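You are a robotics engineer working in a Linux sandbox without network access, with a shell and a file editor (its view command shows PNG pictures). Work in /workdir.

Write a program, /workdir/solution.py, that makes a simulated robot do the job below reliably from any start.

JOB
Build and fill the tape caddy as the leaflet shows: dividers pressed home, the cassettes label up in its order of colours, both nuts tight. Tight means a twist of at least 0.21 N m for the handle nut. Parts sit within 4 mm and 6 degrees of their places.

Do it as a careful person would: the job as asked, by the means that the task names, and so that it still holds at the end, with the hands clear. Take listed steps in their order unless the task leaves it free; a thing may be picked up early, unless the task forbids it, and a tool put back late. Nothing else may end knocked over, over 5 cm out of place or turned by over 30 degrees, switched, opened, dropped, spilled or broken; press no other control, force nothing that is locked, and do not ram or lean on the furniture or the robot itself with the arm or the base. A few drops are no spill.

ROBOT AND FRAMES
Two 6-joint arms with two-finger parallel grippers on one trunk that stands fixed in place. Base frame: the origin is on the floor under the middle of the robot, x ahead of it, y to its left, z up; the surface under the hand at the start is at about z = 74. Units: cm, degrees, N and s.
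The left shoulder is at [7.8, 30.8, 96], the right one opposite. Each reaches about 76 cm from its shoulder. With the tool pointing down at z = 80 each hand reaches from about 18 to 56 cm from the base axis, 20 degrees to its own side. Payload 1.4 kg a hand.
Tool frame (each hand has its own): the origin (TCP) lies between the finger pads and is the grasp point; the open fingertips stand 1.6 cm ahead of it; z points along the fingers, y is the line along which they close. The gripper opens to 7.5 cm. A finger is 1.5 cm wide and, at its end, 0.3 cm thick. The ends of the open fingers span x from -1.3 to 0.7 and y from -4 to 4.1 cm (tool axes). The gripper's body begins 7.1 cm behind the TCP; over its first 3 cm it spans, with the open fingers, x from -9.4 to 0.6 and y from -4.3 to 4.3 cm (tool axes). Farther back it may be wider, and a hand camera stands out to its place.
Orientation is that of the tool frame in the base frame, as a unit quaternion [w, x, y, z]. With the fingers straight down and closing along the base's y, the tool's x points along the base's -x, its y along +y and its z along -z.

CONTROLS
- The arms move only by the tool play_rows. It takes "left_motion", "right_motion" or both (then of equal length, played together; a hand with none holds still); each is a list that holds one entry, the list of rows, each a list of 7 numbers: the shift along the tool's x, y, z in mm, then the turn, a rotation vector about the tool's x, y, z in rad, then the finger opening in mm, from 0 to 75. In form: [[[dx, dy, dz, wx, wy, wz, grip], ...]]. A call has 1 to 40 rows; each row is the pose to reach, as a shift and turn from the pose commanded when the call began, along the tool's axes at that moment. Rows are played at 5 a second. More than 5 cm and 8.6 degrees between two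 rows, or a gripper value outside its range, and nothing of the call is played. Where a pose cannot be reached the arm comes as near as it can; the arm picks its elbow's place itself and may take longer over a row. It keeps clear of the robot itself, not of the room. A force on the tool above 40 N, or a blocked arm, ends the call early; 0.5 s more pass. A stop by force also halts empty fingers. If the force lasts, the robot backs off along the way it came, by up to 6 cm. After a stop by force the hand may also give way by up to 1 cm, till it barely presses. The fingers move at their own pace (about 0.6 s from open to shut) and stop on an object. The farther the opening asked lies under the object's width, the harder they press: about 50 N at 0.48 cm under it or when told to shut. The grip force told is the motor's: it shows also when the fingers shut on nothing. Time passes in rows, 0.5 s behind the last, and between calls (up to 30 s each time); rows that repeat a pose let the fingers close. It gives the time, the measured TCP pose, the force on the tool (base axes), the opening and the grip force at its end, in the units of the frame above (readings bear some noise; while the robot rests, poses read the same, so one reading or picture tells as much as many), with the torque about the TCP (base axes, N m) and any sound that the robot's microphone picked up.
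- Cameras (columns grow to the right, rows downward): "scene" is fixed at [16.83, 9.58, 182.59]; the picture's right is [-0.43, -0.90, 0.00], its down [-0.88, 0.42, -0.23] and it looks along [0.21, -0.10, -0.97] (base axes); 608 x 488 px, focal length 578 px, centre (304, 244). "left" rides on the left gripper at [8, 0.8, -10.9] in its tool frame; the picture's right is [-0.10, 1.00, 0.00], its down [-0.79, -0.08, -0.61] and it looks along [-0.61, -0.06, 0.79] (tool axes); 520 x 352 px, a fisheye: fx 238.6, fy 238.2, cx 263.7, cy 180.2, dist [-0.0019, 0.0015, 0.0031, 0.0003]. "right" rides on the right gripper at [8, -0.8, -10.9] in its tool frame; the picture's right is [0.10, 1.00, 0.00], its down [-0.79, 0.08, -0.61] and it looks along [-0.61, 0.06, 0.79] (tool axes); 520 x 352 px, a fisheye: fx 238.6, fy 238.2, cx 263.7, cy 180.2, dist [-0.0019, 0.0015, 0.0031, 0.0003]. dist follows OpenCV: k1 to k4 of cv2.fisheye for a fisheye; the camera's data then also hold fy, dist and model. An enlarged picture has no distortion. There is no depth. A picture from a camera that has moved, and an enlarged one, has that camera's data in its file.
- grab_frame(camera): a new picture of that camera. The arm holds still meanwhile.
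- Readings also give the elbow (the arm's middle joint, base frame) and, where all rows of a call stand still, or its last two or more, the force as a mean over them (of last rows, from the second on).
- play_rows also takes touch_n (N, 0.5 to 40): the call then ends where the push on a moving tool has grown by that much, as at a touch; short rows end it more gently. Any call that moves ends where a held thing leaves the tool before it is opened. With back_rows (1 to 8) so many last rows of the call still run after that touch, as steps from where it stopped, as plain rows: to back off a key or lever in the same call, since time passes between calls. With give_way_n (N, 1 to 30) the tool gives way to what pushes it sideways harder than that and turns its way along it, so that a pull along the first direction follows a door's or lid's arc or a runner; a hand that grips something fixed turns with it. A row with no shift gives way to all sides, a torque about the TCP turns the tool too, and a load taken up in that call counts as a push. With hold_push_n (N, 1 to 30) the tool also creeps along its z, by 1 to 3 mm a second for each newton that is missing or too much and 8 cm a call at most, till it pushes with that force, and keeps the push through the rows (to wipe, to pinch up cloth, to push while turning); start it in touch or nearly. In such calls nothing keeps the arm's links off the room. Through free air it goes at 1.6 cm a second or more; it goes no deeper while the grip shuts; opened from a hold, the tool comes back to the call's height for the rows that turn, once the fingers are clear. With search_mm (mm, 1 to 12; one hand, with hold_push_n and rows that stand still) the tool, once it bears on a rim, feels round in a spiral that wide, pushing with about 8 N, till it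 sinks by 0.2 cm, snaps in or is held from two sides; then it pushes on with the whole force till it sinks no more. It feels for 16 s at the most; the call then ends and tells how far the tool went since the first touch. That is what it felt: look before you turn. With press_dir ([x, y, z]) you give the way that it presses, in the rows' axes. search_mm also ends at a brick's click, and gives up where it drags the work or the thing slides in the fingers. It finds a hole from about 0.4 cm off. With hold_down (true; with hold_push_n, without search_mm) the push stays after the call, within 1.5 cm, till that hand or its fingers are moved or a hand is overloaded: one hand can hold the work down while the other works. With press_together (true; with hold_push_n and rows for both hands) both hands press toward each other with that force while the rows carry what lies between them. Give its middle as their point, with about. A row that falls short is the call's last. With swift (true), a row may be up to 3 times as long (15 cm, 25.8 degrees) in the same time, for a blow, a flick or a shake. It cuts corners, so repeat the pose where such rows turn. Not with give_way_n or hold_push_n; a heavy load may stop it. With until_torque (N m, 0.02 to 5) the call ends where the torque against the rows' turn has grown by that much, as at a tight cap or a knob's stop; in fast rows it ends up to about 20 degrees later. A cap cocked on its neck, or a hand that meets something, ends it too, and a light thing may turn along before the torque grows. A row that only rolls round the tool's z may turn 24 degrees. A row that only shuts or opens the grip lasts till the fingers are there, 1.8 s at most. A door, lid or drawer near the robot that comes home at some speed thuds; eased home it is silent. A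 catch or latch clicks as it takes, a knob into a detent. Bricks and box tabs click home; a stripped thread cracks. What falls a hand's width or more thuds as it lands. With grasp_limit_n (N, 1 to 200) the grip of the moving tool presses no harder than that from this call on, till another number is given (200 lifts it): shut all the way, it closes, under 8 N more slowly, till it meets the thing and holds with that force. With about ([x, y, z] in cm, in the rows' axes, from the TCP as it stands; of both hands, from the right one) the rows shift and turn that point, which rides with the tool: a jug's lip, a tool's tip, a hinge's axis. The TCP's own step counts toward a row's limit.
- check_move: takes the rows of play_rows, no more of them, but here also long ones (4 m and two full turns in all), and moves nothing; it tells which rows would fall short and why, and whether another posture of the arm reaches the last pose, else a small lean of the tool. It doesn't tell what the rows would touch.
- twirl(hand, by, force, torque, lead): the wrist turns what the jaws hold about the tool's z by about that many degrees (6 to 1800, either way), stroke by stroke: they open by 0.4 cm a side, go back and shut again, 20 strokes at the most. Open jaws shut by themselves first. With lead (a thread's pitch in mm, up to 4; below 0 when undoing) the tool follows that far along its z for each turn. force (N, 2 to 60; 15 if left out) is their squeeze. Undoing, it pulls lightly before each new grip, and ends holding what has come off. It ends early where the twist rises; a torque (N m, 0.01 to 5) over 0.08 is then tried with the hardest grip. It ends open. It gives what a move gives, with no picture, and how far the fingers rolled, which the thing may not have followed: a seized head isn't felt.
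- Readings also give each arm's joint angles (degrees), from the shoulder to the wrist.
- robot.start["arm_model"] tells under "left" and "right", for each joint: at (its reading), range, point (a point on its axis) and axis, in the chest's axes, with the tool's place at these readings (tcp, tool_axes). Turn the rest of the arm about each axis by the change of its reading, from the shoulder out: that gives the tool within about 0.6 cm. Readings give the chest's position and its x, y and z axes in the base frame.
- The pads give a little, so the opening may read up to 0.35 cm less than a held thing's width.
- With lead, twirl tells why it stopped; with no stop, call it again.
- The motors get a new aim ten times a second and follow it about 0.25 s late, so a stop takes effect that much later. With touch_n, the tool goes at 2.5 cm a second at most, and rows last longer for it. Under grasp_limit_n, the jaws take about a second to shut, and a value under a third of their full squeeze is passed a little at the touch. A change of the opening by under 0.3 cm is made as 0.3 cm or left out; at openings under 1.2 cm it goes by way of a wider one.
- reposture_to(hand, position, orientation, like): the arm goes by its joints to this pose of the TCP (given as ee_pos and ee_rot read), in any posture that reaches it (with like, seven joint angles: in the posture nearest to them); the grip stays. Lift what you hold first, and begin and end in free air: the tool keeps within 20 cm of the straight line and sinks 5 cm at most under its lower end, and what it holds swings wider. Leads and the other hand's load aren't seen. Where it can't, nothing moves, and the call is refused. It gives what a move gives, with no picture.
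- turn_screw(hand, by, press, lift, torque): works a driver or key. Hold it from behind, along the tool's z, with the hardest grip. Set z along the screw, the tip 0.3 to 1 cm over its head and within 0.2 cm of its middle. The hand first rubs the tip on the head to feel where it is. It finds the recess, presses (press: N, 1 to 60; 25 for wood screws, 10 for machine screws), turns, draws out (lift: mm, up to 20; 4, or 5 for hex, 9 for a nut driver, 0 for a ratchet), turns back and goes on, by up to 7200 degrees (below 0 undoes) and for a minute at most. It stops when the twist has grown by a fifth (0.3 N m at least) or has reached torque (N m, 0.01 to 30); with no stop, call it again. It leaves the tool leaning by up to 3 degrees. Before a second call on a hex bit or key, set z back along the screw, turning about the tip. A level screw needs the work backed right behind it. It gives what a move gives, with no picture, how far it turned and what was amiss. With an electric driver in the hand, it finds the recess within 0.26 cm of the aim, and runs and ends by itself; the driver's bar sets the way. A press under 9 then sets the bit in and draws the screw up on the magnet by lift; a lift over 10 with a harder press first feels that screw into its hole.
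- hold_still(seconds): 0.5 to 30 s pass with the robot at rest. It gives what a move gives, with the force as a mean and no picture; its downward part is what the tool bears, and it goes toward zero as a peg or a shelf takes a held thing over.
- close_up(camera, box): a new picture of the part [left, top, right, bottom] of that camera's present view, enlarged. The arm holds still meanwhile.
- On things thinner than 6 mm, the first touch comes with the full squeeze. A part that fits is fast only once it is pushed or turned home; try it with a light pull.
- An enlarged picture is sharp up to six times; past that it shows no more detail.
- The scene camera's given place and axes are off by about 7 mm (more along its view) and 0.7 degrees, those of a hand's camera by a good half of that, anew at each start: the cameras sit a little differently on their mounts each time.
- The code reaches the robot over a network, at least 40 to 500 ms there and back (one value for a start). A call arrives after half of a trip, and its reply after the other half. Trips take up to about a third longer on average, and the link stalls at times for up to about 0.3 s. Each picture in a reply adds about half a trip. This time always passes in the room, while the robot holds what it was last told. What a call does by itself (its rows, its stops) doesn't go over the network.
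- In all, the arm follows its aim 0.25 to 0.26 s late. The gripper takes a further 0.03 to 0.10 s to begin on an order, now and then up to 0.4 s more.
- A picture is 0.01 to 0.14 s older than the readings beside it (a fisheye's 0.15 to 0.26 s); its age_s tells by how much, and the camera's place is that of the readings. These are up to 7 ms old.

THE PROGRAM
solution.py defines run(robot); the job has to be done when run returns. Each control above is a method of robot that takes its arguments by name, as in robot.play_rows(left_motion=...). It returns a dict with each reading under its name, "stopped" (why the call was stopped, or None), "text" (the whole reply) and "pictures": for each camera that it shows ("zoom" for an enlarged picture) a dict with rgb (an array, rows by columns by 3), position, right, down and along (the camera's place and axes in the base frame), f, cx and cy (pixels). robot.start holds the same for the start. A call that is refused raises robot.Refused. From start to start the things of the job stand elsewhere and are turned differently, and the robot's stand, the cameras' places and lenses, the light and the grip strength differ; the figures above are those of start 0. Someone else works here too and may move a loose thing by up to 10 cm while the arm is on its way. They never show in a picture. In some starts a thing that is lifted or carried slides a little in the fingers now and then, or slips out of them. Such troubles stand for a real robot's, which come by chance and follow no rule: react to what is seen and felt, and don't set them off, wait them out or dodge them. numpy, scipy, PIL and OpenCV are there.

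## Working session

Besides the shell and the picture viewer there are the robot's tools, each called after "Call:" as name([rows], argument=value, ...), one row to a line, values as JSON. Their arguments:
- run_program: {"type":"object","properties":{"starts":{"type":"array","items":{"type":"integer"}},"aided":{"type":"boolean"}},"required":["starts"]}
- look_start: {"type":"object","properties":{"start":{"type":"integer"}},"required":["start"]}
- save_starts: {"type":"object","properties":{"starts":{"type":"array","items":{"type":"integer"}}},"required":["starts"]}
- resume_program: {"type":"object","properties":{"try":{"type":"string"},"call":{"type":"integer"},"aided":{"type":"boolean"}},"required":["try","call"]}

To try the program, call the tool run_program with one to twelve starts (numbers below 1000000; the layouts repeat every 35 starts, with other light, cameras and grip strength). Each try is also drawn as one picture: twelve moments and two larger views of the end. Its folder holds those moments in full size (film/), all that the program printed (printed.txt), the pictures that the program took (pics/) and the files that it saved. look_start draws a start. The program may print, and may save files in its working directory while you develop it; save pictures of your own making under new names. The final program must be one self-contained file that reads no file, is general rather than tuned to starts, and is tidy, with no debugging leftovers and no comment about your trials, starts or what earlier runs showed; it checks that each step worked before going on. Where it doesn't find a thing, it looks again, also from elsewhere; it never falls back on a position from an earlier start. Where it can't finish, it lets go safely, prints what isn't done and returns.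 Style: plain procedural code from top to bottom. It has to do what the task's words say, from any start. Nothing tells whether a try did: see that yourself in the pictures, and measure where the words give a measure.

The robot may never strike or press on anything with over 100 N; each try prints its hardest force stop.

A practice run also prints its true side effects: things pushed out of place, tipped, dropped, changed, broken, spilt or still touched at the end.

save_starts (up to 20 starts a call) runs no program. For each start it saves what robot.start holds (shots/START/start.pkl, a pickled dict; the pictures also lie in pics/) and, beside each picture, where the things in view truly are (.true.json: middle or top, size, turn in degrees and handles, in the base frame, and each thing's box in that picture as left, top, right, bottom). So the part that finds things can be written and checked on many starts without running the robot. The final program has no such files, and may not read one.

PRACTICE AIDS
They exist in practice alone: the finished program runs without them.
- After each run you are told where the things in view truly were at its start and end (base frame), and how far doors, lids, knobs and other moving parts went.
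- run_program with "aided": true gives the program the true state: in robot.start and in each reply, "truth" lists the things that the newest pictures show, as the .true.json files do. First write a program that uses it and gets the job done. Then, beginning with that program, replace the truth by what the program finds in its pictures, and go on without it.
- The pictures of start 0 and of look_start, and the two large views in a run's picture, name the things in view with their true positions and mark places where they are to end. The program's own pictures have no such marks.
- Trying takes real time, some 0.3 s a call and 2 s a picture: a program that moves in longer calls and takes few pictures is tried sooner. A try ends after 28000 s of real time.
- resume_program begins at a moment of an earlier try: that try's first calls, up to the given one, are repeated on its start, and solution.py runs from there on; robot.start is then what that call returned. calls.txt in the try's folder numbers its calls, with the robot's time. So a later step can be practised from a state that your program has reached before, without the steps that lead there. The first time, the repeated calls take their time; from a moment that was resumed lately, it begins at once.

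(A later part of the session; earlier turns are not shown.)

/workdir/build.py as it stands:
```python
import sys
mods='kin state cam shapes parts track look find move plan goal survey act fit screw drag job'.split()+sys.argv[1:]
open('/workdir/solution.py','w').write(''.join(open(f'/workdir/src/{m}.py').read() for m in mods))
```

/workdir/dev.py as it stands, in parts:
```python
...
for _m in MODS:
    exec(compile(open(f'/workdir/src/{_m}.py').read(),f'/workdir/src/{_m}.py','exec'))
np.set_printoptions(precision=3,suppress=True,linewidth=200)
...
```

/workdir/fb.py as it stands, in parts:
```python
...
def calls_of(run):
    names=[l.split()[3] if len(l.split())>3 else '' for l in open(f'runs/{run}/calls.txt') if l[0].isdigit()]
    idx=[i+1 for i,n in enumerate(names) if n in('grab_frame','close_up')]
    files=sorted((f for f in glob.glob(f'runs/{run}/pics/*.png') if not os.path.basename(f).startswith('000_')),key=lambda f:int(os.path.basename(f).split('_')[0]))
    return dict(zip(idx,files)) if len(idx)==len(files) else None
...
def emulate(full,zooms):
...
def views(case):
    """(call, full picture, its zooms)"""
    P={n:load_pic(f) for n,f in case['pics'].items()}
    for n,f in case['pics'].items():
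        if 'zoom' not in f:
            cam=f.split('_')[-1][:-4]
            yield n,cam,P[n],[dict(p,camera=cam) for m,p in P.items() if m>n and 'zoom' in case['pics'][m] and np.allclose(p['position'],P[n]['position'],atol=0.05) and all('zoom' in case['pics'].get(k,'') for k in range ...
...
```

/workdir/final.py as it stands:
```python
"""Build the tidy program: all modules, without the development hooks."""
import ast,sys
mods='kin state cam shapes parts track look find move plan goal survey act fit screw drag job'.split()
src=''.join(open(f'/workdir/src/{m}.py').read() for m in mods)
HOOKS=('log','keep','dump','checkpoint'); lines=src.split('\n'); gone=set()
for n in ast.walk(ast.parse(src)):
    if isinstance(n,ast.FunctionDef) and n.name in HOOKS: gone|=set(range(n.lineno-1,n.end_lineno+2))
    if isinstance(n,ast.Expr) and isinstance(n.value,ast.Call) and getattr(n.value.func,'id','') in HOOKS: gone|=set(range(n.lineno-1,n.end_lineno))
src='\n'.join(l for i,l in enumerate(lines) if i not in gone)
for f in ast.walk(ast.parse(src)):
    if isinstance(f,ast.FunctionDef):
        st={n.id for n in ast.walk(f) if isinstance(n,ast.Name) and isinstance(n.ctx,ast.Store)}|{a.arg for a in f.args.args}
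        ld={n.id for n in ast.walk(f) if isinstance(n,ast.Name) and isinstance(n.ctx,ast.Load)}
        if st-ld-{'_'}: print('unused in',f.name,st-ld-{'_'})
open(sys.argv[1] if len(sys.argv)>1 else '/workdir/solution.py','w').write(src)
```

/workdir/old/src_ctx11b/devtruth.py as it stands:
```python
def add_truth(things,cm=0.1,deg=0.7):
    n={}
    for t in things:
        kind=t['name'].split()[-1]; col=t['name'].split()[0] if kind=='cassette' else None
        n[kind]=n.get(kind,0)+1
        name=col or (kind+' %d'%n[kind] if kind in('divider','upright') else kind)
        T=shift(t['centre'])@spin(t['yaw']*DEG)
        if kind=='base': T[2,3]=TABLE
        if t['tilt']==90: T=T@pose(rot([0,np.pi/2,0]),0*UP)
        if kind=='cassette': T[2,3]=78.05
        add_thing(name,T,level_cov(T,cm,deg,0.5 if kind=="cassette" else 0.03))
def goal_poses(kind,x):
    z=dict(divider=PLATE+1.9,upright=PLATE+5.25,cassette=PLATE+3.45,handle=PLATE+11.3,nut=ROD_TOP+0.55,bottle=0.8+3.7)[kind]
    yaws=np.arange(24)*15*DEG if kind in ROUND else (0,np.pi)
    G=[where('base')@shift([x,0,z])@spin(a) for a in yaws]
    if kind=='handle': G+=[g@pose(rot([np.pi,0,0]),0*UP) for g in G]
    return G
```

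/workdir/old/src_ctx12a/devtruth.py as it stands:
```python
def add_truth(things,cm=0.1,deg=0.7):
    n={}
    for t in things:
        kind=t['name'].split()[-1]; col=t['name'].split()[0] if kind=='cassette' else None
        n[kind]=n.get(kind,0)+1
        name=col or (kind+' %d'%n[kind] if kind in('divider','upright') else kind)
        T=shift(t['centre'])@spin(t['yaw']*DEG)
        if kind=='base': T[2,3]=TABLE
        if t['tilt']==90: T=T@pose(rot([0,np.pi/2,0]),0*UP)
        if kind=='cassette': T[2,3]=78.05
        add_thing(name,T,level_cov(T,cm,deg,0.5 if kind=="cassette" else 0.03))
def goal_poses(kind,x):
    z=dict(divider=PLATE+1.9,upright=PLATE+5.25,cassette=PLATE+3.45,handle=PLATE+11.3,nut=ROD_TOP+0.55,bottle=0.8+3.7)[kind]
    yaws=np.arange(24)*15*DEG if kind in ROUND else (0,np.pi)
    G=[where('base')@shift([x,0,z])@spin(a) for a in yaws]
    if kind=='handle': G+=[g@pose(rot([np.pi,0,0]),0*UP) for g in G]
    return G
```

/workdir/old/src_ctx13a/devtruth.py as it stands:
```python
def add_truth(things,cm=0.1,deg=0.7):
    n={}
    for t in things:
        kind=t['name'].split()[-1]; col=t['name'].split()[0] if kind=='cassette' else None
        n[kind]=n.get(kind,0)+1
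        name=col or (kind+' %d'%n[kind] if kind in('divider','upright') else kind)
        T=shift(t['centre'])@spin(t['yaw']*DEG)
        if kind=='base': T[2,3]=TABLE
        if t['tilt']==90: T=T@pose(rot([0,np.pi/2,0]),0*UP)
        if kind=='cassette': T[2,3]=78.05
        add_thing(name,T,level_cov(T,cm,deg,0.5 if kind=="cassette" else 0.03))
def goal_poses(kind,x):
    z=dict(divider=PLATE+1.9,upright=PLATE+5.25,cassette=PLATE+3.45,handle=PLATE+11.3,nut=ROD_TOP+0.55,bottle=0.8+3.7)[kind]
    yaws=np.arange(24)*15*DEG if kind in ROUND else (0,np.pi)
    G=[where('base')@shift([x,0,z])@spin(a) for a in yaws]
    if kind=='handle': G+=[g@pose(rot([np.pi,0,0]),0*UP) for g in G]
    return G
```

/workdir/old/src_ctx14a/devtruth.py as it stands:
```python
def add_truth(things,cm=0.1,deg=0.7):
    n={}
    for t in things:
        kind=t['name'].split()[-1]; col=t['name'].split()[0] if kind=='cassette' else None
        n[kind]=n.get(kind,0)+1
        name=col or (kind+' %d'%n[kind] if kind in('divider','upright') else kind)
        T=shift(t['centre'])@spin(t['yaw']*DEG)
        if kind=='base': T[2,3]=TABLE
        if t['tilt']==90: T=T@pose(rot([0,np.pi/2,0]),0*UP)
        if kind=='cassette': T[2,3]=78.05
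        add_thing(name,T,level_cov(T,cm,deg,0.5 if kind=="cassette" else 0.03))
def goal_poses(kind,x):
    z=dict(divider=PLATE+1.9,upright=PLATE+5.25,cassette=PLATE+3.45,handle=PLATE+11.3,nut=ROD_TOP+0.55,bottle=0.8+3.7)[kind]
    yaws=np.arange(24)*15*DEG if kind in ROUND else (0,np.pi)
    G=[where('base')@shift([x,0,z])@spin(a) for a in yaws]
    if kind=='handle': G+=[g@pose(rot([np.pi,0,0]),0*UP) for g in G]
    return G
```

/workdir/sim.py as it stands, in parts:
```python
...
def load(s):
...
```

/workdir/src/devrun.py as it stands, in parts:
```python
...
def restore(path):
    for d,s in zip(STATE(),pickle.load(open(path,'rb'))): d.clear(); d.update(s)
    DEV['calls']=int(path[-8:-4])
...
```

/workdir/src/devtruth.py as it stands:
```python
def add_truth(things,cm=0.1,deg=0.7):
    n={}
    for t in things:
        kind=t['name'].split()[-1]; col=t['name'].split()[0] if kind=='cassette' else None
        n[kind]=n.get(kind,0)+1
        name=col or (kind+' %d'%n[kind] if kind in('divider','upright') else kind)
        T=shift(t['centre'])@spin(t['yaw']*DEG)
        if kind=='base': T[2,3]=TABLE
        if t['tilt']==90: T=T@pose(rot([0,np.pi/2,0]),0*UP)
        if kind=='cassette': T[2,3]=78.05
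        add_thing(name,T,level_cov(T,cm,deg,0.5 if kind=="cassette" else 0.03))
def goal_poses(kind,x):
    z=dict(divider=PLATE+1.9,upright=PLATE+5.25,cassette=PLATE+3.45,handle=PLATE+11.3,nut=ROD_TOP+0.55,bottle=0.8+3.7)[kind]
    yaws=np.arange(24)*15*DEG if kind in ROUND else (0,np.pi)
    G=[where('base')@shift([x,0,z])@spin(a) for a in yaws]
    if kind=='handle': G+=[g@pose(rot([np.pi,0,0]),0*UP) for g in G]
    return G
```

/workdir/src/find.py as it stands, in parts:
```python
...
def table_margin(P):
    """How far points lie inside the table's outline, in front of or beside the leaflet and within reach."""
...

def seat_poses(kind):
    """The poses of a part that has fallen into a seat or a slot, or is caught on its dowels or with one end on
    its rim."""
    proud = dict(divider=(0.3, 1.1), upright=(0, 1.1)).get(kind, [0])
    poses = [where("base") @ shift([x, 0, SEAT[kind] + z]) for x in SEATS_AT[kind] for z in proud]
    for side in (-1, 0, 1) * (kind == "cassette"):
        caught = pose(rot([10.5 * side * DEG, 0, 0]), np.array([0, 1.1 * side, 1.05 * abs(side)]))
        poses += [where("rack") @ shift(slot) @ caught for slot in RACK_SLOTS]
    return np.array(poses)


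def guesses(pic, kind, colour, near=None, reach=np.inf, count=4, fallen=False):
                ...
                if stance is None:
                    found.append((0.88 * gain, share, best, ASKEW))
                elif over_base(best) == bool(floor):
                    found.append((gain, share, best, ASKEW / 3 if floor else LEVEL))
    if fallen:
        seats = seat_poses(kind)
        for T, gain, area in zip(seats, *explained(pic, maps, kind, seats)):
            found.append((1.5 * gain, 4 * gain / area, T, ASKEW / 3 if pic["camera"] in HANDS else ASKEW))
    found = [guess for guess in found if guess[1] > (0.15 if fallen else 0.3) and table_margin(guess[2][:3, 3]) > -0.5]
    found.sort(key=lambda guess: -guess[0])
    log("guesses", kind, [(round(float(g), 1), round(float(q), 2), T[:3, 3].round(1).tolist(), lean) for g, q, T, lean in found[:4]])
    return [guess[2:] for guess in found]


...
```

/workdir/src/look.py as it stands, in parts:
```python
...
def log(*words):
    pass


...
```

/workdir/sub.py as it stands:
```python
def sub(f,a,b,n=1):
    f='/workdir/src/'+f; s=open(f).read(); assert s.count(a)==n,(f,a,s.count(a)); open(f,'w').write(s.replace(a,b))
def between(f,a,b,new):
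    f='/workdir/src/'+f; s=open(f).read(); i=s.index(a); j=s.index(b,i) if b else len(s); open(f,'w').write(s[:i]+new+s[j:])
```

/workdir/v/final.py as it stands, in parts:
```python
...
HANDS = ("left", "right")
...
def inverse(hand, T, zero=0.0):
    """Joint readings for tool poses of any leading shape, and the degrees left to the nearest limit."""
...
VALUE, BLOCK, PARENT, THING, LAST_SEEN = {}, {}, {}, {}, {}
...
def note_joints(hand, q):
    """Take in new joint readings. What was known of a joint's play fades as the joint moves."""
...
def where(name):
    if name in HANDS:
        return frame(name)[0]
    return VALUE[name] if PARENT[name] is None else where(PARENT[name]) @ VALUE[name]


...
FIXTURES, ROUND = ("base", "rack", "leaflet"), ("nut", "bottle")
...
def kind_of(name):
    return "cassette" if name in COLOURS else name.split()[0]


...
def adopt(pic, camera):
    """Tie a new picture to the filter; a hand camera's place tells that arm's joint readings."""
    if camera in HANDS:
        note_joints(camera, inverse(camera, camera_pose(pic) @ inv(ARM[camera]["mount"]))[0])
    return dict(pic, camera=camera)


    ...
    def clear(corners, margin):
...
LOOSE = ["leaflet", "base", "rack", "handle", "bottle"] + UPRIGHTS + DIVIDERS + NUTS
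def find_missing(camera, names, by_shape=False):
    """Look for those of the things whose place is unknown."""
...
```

View /workdir/v/m.jpg

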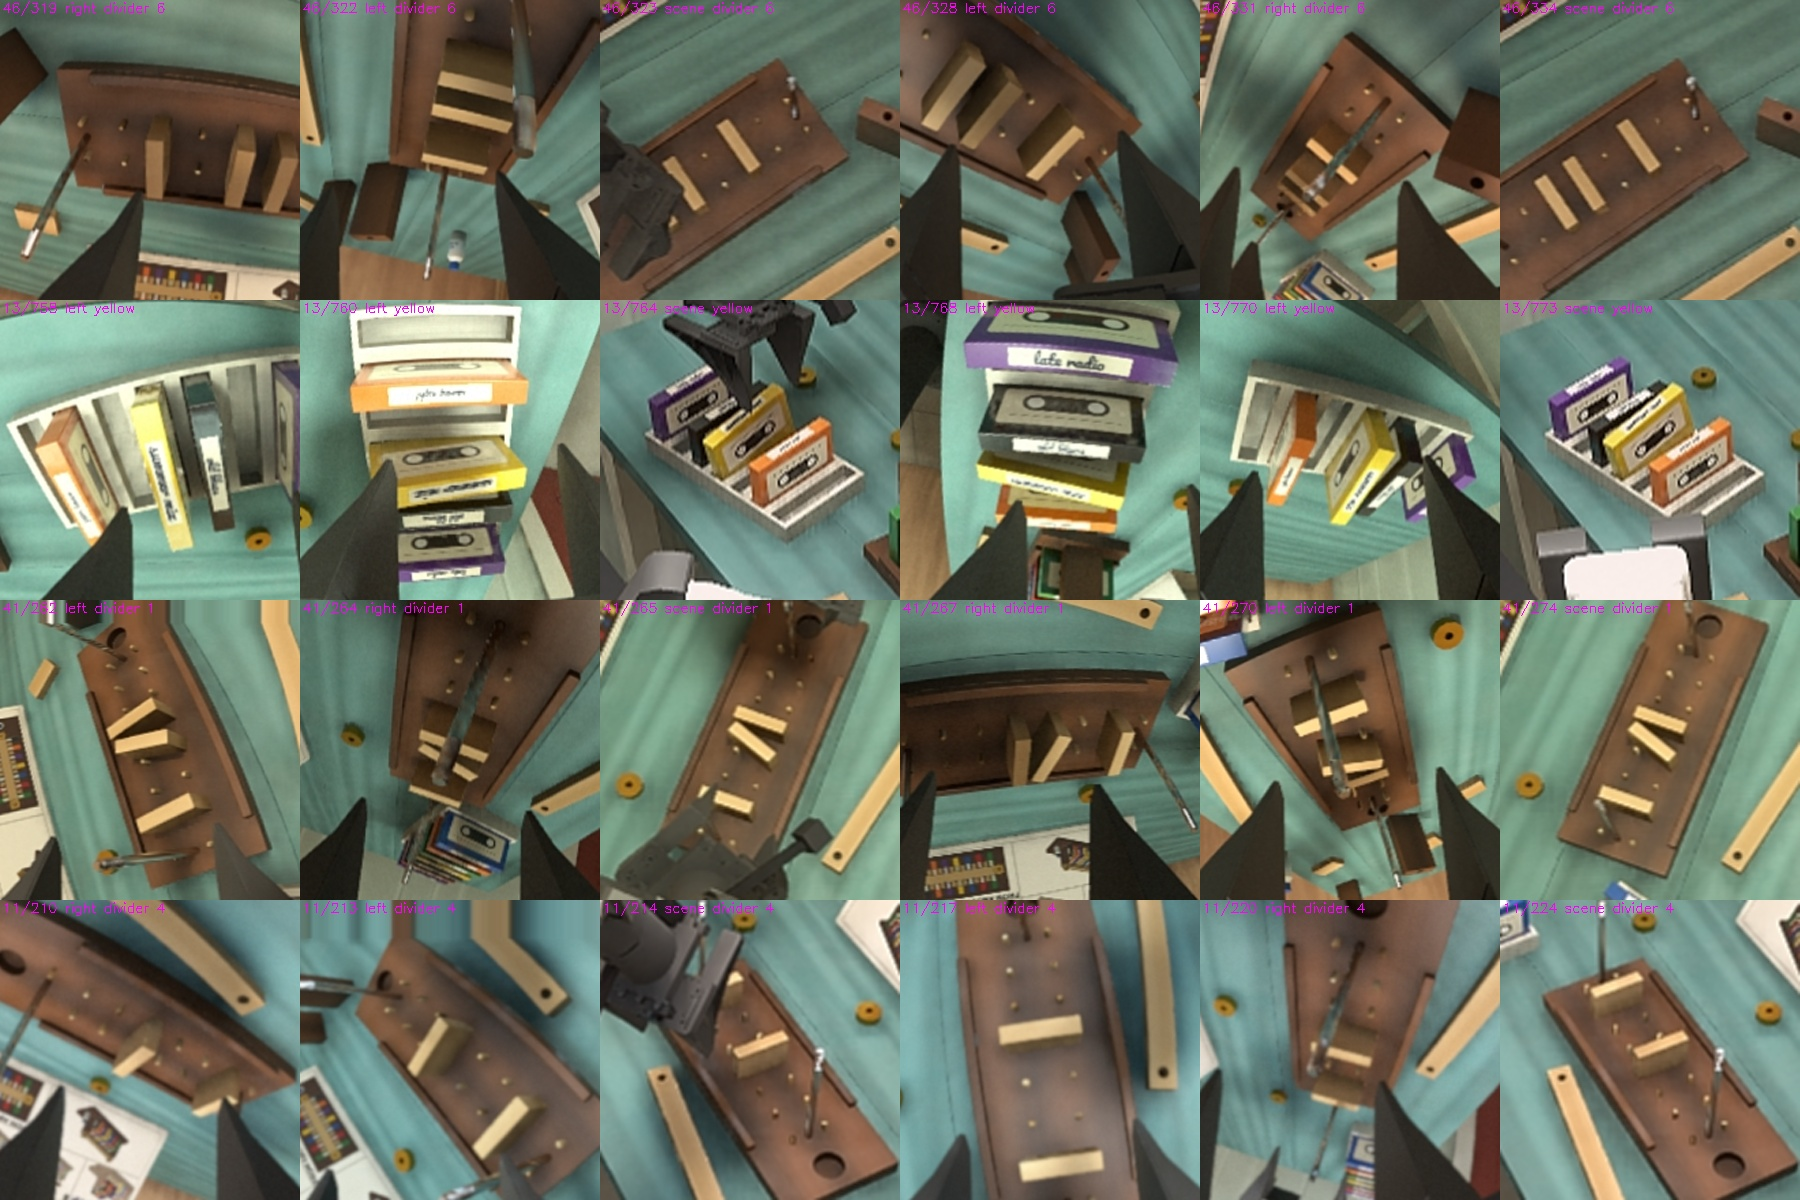

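```bash
cd /workdir && export OMP_NUM_THREADS=1 OPENBLAS_NUM_THREADS=1 && cat > e.py <<'EOF'
from sub import *
sub('find.py','''    found = [guess for guess in found if guess[1] > (0.15 if fallen else 0.3) and table_margin(guess[2][:3, 3]) > -0.5]
''','''    found = [guess for guess in found if guess[1] > (0.15 if fallen else 0.3) and vacant(guess[2][:3, 3])]
''')
sub('find.py','''def seat_poses(kind):''','''def vacant(point):
    """Whether a point lies over the table and is no known part's middle."""
    parts = [where(name)[:3, 3] for name in THING if name not in FIXTURES]
    return table_margin(point) > -0.5 and all(np.linalg.norm(middle - point) > 1.2 for middle in parts)


def seat_poses(kind):''')
EOF
python e.py; V=1 python fb1.py x 2 11 | cut -c1-250 | grep -A7 -E "^-- (11 213|11 217)"; cat src/track.py
```

```text
-- 11 213 left
guesses divider [(33.2, 3.18, [48.2, -1.4, 78.2], 2.0), (24.8, 0.92, [48.2, -1.4, 77.9], 2.0), (24.8, 0.92, [48.2, -1.4, 77.9], 2.0), (24.8, 0.92, [48.2, -1.5, 77.9], 2.0)]
guesses divider []
guesses divider [(34.3, 3.29, [48.2, -1.4, 78.2], 2.0), (26.4, 0.97, [48.3, -1.4, 77.9], 2.0), (24.3, 0.94, [47.8, -0.6, 78.9], 6.0), (24.3, 0.91, [47.6, -0.4, 79.1], 6.0)]
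marks divider 4 [0.453 0.444 0.4   0.37  0.329]
-- 11 214 scene
guesses divider [(30.1, 3.55, [48.2, -1.4, 78.2], 6.0), (22.3, 2.58, [48.2, -1.4, 79.0], 6.0), (20.3, 0.91, [48.2, -1.3, 77.9], 2.0), (20.3, 0.91, [48.2, -1.3, 77.9], 2.0)]
guesses divider [(3.6, 0.31, [34.6, -33.0, 77.0], 0.03)]
--
-- 11 217 left
guesses divider [(26.8, 3.64, [48.2, -1.4, 79.0], 2.0), (24.2, 3.55, [48.2, -1.4, 78.2], 2.0), (17.3, 0.96, [48.1, -1.7, 77.9], 2.0), (17.3, 0.96, [48.1, -1.7, 77.9], 2.0)]
guesses divider []
guesses divider [(26.5, 3.88, [48.2, -1.4, 78.2], 2.0), (26.4, 3.59, [48.2, -1.4, 79.0], 2.0), (18.1, 0.96, [48.1, -1.3, 79.1], 6.0), (17.9, 0.95, [48.0, -1.3, 79.1], 6.0)]
marks divider 4 [0.576 0.343 0.529 0.476 0.512]
-- 11 220 right
guesses divider [(29.3, 2.42, [48.2, -1.4, 78.2], 2.0), (20.6, 0.66, [48.3, -1.4, 77.9], 2.0), (20.6, 0.66, [48.3, -1.4, 77.9], 2.0), (20.3, 1.54, [48.2, -1.4, 79.0], 2.0)]
guesses divider []


# ---------------------------------------------------------------- matching a model's edges to a picture

# The brown wood looks darker where it meets other things, which shade it.
EDGE_PAINT = dict(PAINT, brown=(108, 73, 55))


def expected_colour(solids, index, normal, directions, upward):
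    """Log colours of what rays meet; rays that meet no solid and point down meet the table."""
    paints = np.array([EDGE_PAINT.get(s["paint"], (np.nan,) * 3) for _, s in solids] + [PAINT["table"]], float)[index]
    paints[(index < 0) & (directions @ upward > -0.2)] = np.nan
    shade = np.where(index < 0, 1.0, np.clip(normal @ upward, -0.3, 1))[:, None]
    return np.log(paints * (np.array([0.52, 0.58, 0.6]) * (1 - shade) + shade) + 8)


def edge_samples(pic, T, shape, others, step=14.0):
    """The visible edge points of a body at T in the camera's frame, with the colour step to expect at each."""
    own = spread_out(shape, T)
    P, tangent, edge = [np.zeros((0, 3))], [np.zeros((0, 3))], [np.zeros(0, int)]
    for Ts, s in own:
        if s["edges"]:
            for p, t in outline(s, inv(Ts)[:3, 3], step * np.linalg.norm(Ts[:3, 3]) / pic["f"]):
                P.append(apply(Ts, p))
                tangent.append(t @ Ts[:3, :3].T)
                edge.append(np.full(len(p), len(edge)))
    P, tangent, edge = np.vstack(P), np.vstack(tangent), np.concatenate(edge)
    uv = project(pic, P)
    along = unit(project(pic, P + 0.01 * tangent) - uv)
    keep = (P[:, 2] > 2) & in_view(pic, uv, 3)
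    P, uv, along, edge = P[keep], uv[keep], along[keep], edge[keep]
    across = along[:, ::-1] * [1, -1]
    solids, n, dist = own + others, len(P), np.linalg.norm(P, axis=1)
    side = across * (1.2 + 0.04 * pic["f"] / dist)[:, None]
    directions = rays(pic, np.vstack([uv + side, uv - side, uv]))
    depth, index, normal = cast(np.zeros(3), directions, solids)
    robot = np.array([s["paint"] == "robot" for _, s in solids] + [False])[index] & (depth < np.tile(dist, 3) + 1.5)
    colour = expected_colour(solids, index, normal, directions, pic["up"])
    mine = (index >= 0) & (index < len(own))
    a, b = slice(0, n), slice(n, 2 * n)
    keep = (depth[2 * n:] > dist - 0.3 - 2 * dist / pic["f"]) & (mine[a] | mine[b]) & ~robot[a] & ~robot[b]
    change = colour[a] - colour[b]
    change += 1.5 * (change - change.mean(1, keepdims=True))
    size = np.linalg.norm(change, axis=1)
    keep &= ~((size < 0.05) & (np.sum(normal[a] * normal[b], 1) > 0.9))
    known = size > 0.25
    change = np.where(known[:, None], change / (size[:, None] + 1e-9), 0.0)
    return dict(X=apply(inv(T), P[keep]), across=across[keep], change=change[keep], known=known[keep],
                edge=edge[keep], dist=dist[keep])


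def pixel_rates(pic, T, X):
    """Pixels of body points and how they move with the body's six degrees of freedom."""
    uv = project(pic, apply(T, X))
    return uv, np.stack([(project(pic, apply(moved(T, d), X)) - uv) / 1e-4 for d in np.eye(6) * 1e-4], -1)


def step_strength(step, m):
    """How strongly relative colour steps (samples, places, rgb) look like the expected ones."""
    step = 2.5 * step - 0.5 * (step[..., :1] + step[..., 1:2] + step[..., 2:])
    signed = np.einsum("nkc,nc->nk", step, m["change"].astype(np.float32))
    return np.where(m["known"][:, None], signed, 0.7 * np.sqrt(np.einsum("nkc,nkc->nk", step, step)))


def coarse_match(pic, T, cov, sample):
    """Search the poses that cov allows for the one whose edges fit best, from blurred to sharp."""
    root, rng = np.linalg.cholesky(cov + 1e-12 * np.eye(6)), np.random.default_rng(0)
    T0, centre, width = T, np.zeros(6), 1.15 * np.eye(6)
    for _ in range(9):
        T = moved(T0, root @ centre)
        m = sample(T, 22.0)
        if len(m["X"]) < 4:
            return T
        some = rng.permutation(len(m["X"]))[:130]
        m = {k: v[some] for k, v in m.items()}
        uv, J = pixel_rates(pic, T, m["X"])
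        draws = rng.standard_normal((600, 6)) @ width.T
        draws[0] = 0
        slide = (J @ root).astype(np.float32) @ draws.T.astype(np.float32)
        scatter = np.median(np.linalg.norm(slide[:, :, :60], axis=1))
        if scatter < 2.2:
            return T
        sigma = 2.0 ** np.clip(np.round(np.log2(scatter / 4)), 0, 3)
        at, side = uv[:, None] + slide.transpose(0, 2, 1), 1.3 * sigma * m["across"][:, None]
        a, b = pick_pixels(smooth(pic, sigma), at + side), pick_pixels(smooth(pic, sigma), at - side)
        score = 60 * np.tanh(step_strength(2 * (a - b) / (a + b + 16), m) / 0.45).mean(0)
        best = draws[np.argsort(0.5 * np.sum((centre + draws) ** 2, 1) - score)[:14]]
        lead = 0.6 * best[0] + 0.4 * best[:4].mean(0)
        centre = centre + lead
        width = np.linalg.cholesky(0.55 * (best - lead).T @ (best - lead) / len(best) + 0.15 * width @ width.T)
    return moved(T0, root @ centre)


def edge_offsets(pic, T, m, reach):
    """How far across each edge sample the picture's edge lies, and how much it is to be trusted."""
    uv, J = pixel_rates(pic, T, m["X"])
    t = np.arange(-reach - 1.5, reach + 1.6, 0.5)
    along = m["across"][:, ::-1] * [-1, 1]
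    at = uv[:, None] + t[:, None] * m["across"][:, None]
    profile = sum(pick_pixels(smooth(pic, 0.8), at + k * along[:, None]) for k in (-1.5, 0, 1.5)) / 3
    strength = step_strength((profile[:, 4:] - profile[:, :-4]) / (profile.mean(1, keepdims=True) + 12), m)
    t, left, mid, right = t[3:-3], strength[:, :-2], strength[:, 1:-1], strength[:, 2:]
    peak = (mid >= left) & (mid > right) & (mid > 0.035)
    k = np.argmax(np.where(peak, np.sqrt(np.abs(mid)) * np.exp(-0.5 * (t / (0.7 * reach)) ** 2), 0), 1)
    i = np.arange(len(uv))
    bend = left[i, k] - 2 * mid[i, k] + right[i, k] - 1e-9
    found = t[k] + 0.25 * np.clip((left[i, k] - right[i, k]) / bend, -1, 1)
    trust = np.where(peak[i, k], np.clip(mid[i, k] / 0.15, 0, 1), 0.0)
    return found, trust, np.einsum("nc,ncd->nd", m["across"], J)


def match(pic, T0, cov, sample):
    """Fit a body's pose in the camera's frame. Gives the pose, its covariance, the share of edges found and
    their number. sample(T, step) gives the body's edge points."""
    T = coarse_match(pic, T0, cov, sample)
    prior = np.linalg.inv(cov + 1e-12 * np.eye(6))
    for reach in (7.0, 4.5, 3.0):
        m = sample(T, 12.0)
        if len(m["X"]) < 4:
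            return T0, cov, 0.0, 0
        found, trust, J = edge_offsets(pic, T, m, reach)
        noise = np.hypot(0.35, 0.015 * pic["f"] / m["dist"])
        weight = trust / np.maximum(np.bincount(m["edge"])[m["edge"]] / 3, 1) / noise ** 2
        d = np.zeros(6)
        for scale in (0.5, 0.35, 0.25, 0.2, 0.2):
            w = weight / (1 + ((found - J @ d) / np.maximum(scale * reach, 1.3 * noise)) ** 2) ** 2
            info = prior + J.T @ (J * w[:, None])
            d = np.linalg.solve(info, J.T @ (w * found) - prior @ offset(T0, T))
        T = moved(T, d)
    return T, np.linalg.inv(info), np.mean((np.abs(found - J @ d) < 0.6 + 1.8 * noise) & (trust > 0.3)), len(found)
```

```bash
cd /workdir && head -c 1200 fb4.py; echo; echo ----; head -c 1200 fb5.py; echo ---; head -c 1500 replay.py; cat src/exp15.py; grep -l "find_missing\|find_in" t*.py
```

```text
from fb import *
C=pickle.load(open('v/cases.pkl','rb')); S={}
for i,c in enumerate(C):
    for k,(n,cam,pic,zooms) in enumerate(views(c)):
        if k>=6: break
        prepare(c,n); full=adopt(pic,cam); grid=pixel_grid(full,2); solids=surroundings(full)
        depth,index,normal=cast(0*UP,rays(full,grid).reshape(-1,3),solids)
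        paints=np.array([s['paint'] if s['reach']>2 else '' for _,s in solids]+['table'])[index].reshape(grid.shape[:2]); upw=(normal@full['up']).reshape(grid.shape[:2])
        t=tones(full)[::2,::2]
        for p in('pale','brown'):
            for side,m in(('top',upw>0.9),('side',abs(upw)<0.1)):
                mask=cv2.erode(((paints==p)&m&in_view(full,grid,6)).astype(np.uint8),np.ones((3,3)))>0
                if mask.sum()>10:
                    v=t[mask]; S.setdefault((p,side),[]).append(v[np.random.randint(len(v),size=60)])
pickle.dump(S,open('v/tones.pkl','wb'))
im=np.full((600,1800,3),255,np.uint8)
col={('pale','top'):(0,200,255),('pale','side'):(0,160,0),('brown','top'):(0,0,220),('brown','side'):(200,0,0)}
pts=[]
for k,v in S.items():
    v=np.vstack(v); print(k,len(v),np.percentile(v,[3,16,50,84,97],axis=0).T.round(2).tolist())
    pts+=[(p,
----
from fb import *
C=pickle.load(open('v/cases.pkl','rb')); S={}
for i,c in enumerate(C):
    for k,(n,cam,pic,zooms) in enumerate(views(c)):
        if k>=12: break
        prepare(c,n); full=adopt(pic,cam); grid=pixel_grid(full,1); solids=[x for x in surroundings(full)]
        depth,index,normal=cast(0*UP,rays(full,grid).reshape(-1,3),solids)
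        paints=np.array([s['paint'] for _,s in solids]+['table'])[index].reshape(grid.shape[:2]); upw=(normal@full['up']).reshape(grid.shape[:2])
        t=tones(full)
        for p in COLOURS+('tray','sticker','brass','white'):
            for side,m in(('top',upw>0.9),('side',abs(upw)<0.1)):
                mask=cv2.erode(((paints==p)&m&in_view(full,grid,6)).astype(np.uint8),np.ones((6,6)))>0
                if mask.sum()>10:
                    v=t[mask]; S.setdefault((p,side),[]).append(v[np.random.randint(len(v),size=60)])
for k,v in sorted(S.items()):
    n=len(v); v=np.vstack(v); print(k,n,[' '.join('%.2f'%x for x in r) for r in np.percentile(v,[8,25,50,75,92],axis=0).T],'like %.2f'%likeness(v,k[0]).mean())
---
exec(open('/workdir/dev.py').read())
import glob,re
OUT=[]
def log(*w):
    if w[0]=='track': OUT.append(w)
def replay(run,kinds,hook=None,only=None):
    R={r[0]:r for r in pickle.load(open(f'runs/{run}/rec.pkl','rb'))}
    calls=[l.split() for l in open(f'runs/{run}/calls.txt')]
    files=sorted(glob.glob(f'runs/{run}/pics/*.png'),key=lambda f:int(os.path.basename(f).split('_')[0]))[3:]
    nums=[int(c[0]) for c in calls if c[3] in('close_up','grab_frame')]
    assert len(nums)==len(files)
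    F=dict(zip(nums,files)); lines={}
    for l in open(f'runs/{run}/log.txt'):
        m=re.match(r'\[(\d+) \S+ \S+\] (.*)',l)
        if m: lines.setdefault(int(m[1]),[]).append(m[2])
    states=sorted(glob.glob(f'runs/{run}/state*.pkl')); res=[]
    for a,b in zip(states,states[1:]):
        lo,hi=int(a[-8:-4]),int(b[-8:-4])
        done=[l[5:] for l in lines.get(hi,[]) if l.startswith('DONE')]
        if not done or kind_of(done[0]) not in kinds or only and lo not in only: continue
        text=' '.join(l for n in range(lo+1,hi) for l in lines.get(n,[]))
        if re.search('LOST|RELOCATE|DRAG|HOOK',text): continue
        restore(a); name=done[0]; cam=None; ev=[]; putting=False
        for n in range(lo+1,hi):
            L=lines.get(n,[])
            held=[ARM[h]['held'] for h in HANDS if ARM[h]['held']]
            if n in R:
                r=R[n]
                if held and r[3]=='let_go':
                    h=PARENT[held[0]]
                    if not putting: ev.append(('end'EARLY=True
t21.py
t23.py
t84.py
t87.py
t88.py
```

```bash
cd /workdir && export OMP_NUM_THREADS=1 OPENBLAS_NUM_THREADS=1 && cat > fb8.py <<'EOF'
from fb import *
part=int(sys.argv[1]); dev.log=lambda *w:None
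runs=[r for r in sorted(os.listdir('runs')) if r[:3] in('039','040','041')]
for run in runs[part::2]:
    pics=calls_of(run); st=sorted(glob.glob(f'runs/{run}/state*.pkl'))[0]; restore(st)
    ref={n:where(n) for n in LOOSE if n in THING}
    case=dict(pics={n:f for n,f in pics.items() if n<int(st[-8:-4])})
    n,cam,pic,zooms=next(views(case))
    rec=pickle.load(open(f"runs/{run}/rec.pkl",'rb'))
    for h in HANDS:
        r=[r for r in rec if r[0]<=n and r[1]==h]
        if r: note_joints(h,inverse(h,r[-1][5])[0])
    old=[l for l in open(f'runs/{run}/log.txt') if ' marks ' in l and int(l[1:].split()[0])<=n+len(zooms)]
    THING.clear(); full=adopt(pic,cam); dev.snapshot=emulate(full,zooms); dev.keep=lambda *a:None
    find_missing('scene',LOOSE)
    bad=[(m,where(m)[:3,3].round(1).tolist()) for m in THING if min([np.linalg.norm(where(m)[:3,3]-T[:3,3]) for k,T in ref.items() if kind_of(k)==kind_of(m)],default=9)>0.8]
    print(run,'zooms',len(zooms),'missing',[m for m in LOOSE if m not in THING],'off',bad,flush=True)
EOF
time (python fb8.py 0 > v/s0.txt & python fb8.py 1 > v/s1.txt; wait); sort v/s0.txt v/s1.txt | cut -c1-200
```

```text
039_start70 zooms 17 missing ['base', 'handle', 'bottle', 'upright 1', 'upright 2', 'divider 4', 'divider 5', 'divider 6', 'nut 1', 'nut 2'] off []
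039_start71 zooms 14 missing ['upright 2'] off []
039_start72 zooms 15 missing [] off []
039_start73 zooms 15 missing [] off []
039_start74 zooms 9 missing ['handle', 'divider 4', 'divider 5', 'divider 6', 'nut 1', 'nut 2'] off []
039_start75 zooms 18 missing [] off [('handle', [44.0, 0.7, 74.8])]
039_start76 zooms 13 missing ['upright 2', 'divider 6'] off []
039_start77 zooms 15 missing [] off []
039_start78 zooms 21 missing [] off []
039_start80 zooms 12 missing ['handle', 'divider 1', 'divider 2', 'divider 3', 'divider 4', 'divider 5', 'divider 6', 'nut 1', 'nut 2'] off []
039_start81 zooms 15 missing [] off []
039_start82 zooms 15 missing [] off []
040_start105 zooms 15 missing ['upright 2'] off []
040_start106 zooms 15 missing [] off []
040_start107 zooms 16 missing [] off [('handle', [40.2, 7.8, 74.8])]
040_start74 zooms 9 missing ['handle', 'divider 4', 'divider 5', 'divider 6', 'nut 1', 'nut 2'] off []
040_start81 zooms 15 missing [] off []
040_start83 zooms 15 missing [] off [('handle', [33.9, 1.0, 74.8])]
040_start84 zooms 15 missing ['divider 6', 'nut 2'] off []
040_start85 zooms 15 missing [] off []
040_start86 zooms 15 missing [] off []
040_start87 zooms 20 missing [] off []
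040_start88 zooms 16 missing [] off []
040_start89 zooms 15 missing [] off []
041_start108 zooms 15 missing [] off []
041_start109 zooms 15 missing [] off []
041_start110 zooms 15 missing [] off []
041_start111 zooms 18 missing ['handle', 'divider 1', 'divider 2', 'divider 3', 'divider 4', 'divider 5', 'divider 6', 'nut 1', 'nut 2'] off []
041_start112 zooms 15 missing ['handle'] off []
041_start113 zooms 17 missing [] off [('handle', [40.4, 0.3, 74.8])]
041_start114 zooms 14 missing ['upright 2'] off []
041_start115 zooms 16 missing ['divider 5', 'divider 6', 'nut 1', 'nut 2'] off []
041_start116 zooms 16 missing ['nut 2'] off []
041_start117 zooms 10 missing ['rack', 'bottle', 'upright 2', 'divider 3', 'divider 4', 'divider 5', 'divider 6', 'nut 1', 'nut 2'] off []
041_start118 zooms 19 missing [] off []
041_start119 zooms 15 missing ['nut 2'] off []
real	3m16.764s
user	6m20.254s
sys	0m3.569s
```

```bash
cd /workdir && export OMP_NUM_THREADS=1 OPENBLAS_NUM_THREADS=1 && sed -i "s#f'/workdir/src/{_m}.py').read()#os.environ.get('SRC','/workdir/src')+f'/{_m}.py').read()#" dev.py && (SRC=old/src_ctx14a python fb8.py 0 > v/s2.txt & SRC=old/src_ctx14a python fb8.py 1 > v/s3.txt; wait); sort v/s2.txt v/s3.txt > v/so.txt; sort v/s0.txt v/s1.txt > v/sn.txt; diff v/so.txt v/sn.txt | cut -c1-200
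```

```text
28c28
< 041_start111 zooms 18 missing ['handle', 'divider 1', 'divider 2', 'divider 3', 'divider 4', 'divider 5', 'divider 6', 'nut 2'] off []
---
> 041_start111 zooms 18 missing ['handle', 'divider 1', 'divider 2', 'divider 3', 'divider 4', 'divider 5', 'divider 6', 'nut 1', 'nut 2'] off []
30c30
< 041_start113 zooms 17 missing [] off [('handle', [40.3, -0.9, 74.8])]
---
> 041_start113 zooms 17 missing [] off [('handle', [40.4, 0.3, 74.8])]
32c32
< 041_start115 zooms 16 missing ['divider 1', 'divider 2', 'divider 3', 'divider 4', 'divider 5', 'divider 6', 'nut 1', 'nut 2'] off []
---
> 041_start115 zooms 16 missing ['divider 5', 'divider 6', 'nut 1', 'nut 2'] off []
```

```bash
cd /workdir && python final.py v/final.py && python lint.py v/final.py; python build.py devrun devjob && cp -r src old/src_ctx15a
```

```text
unused globals: []
long lines [] lines 2996
```

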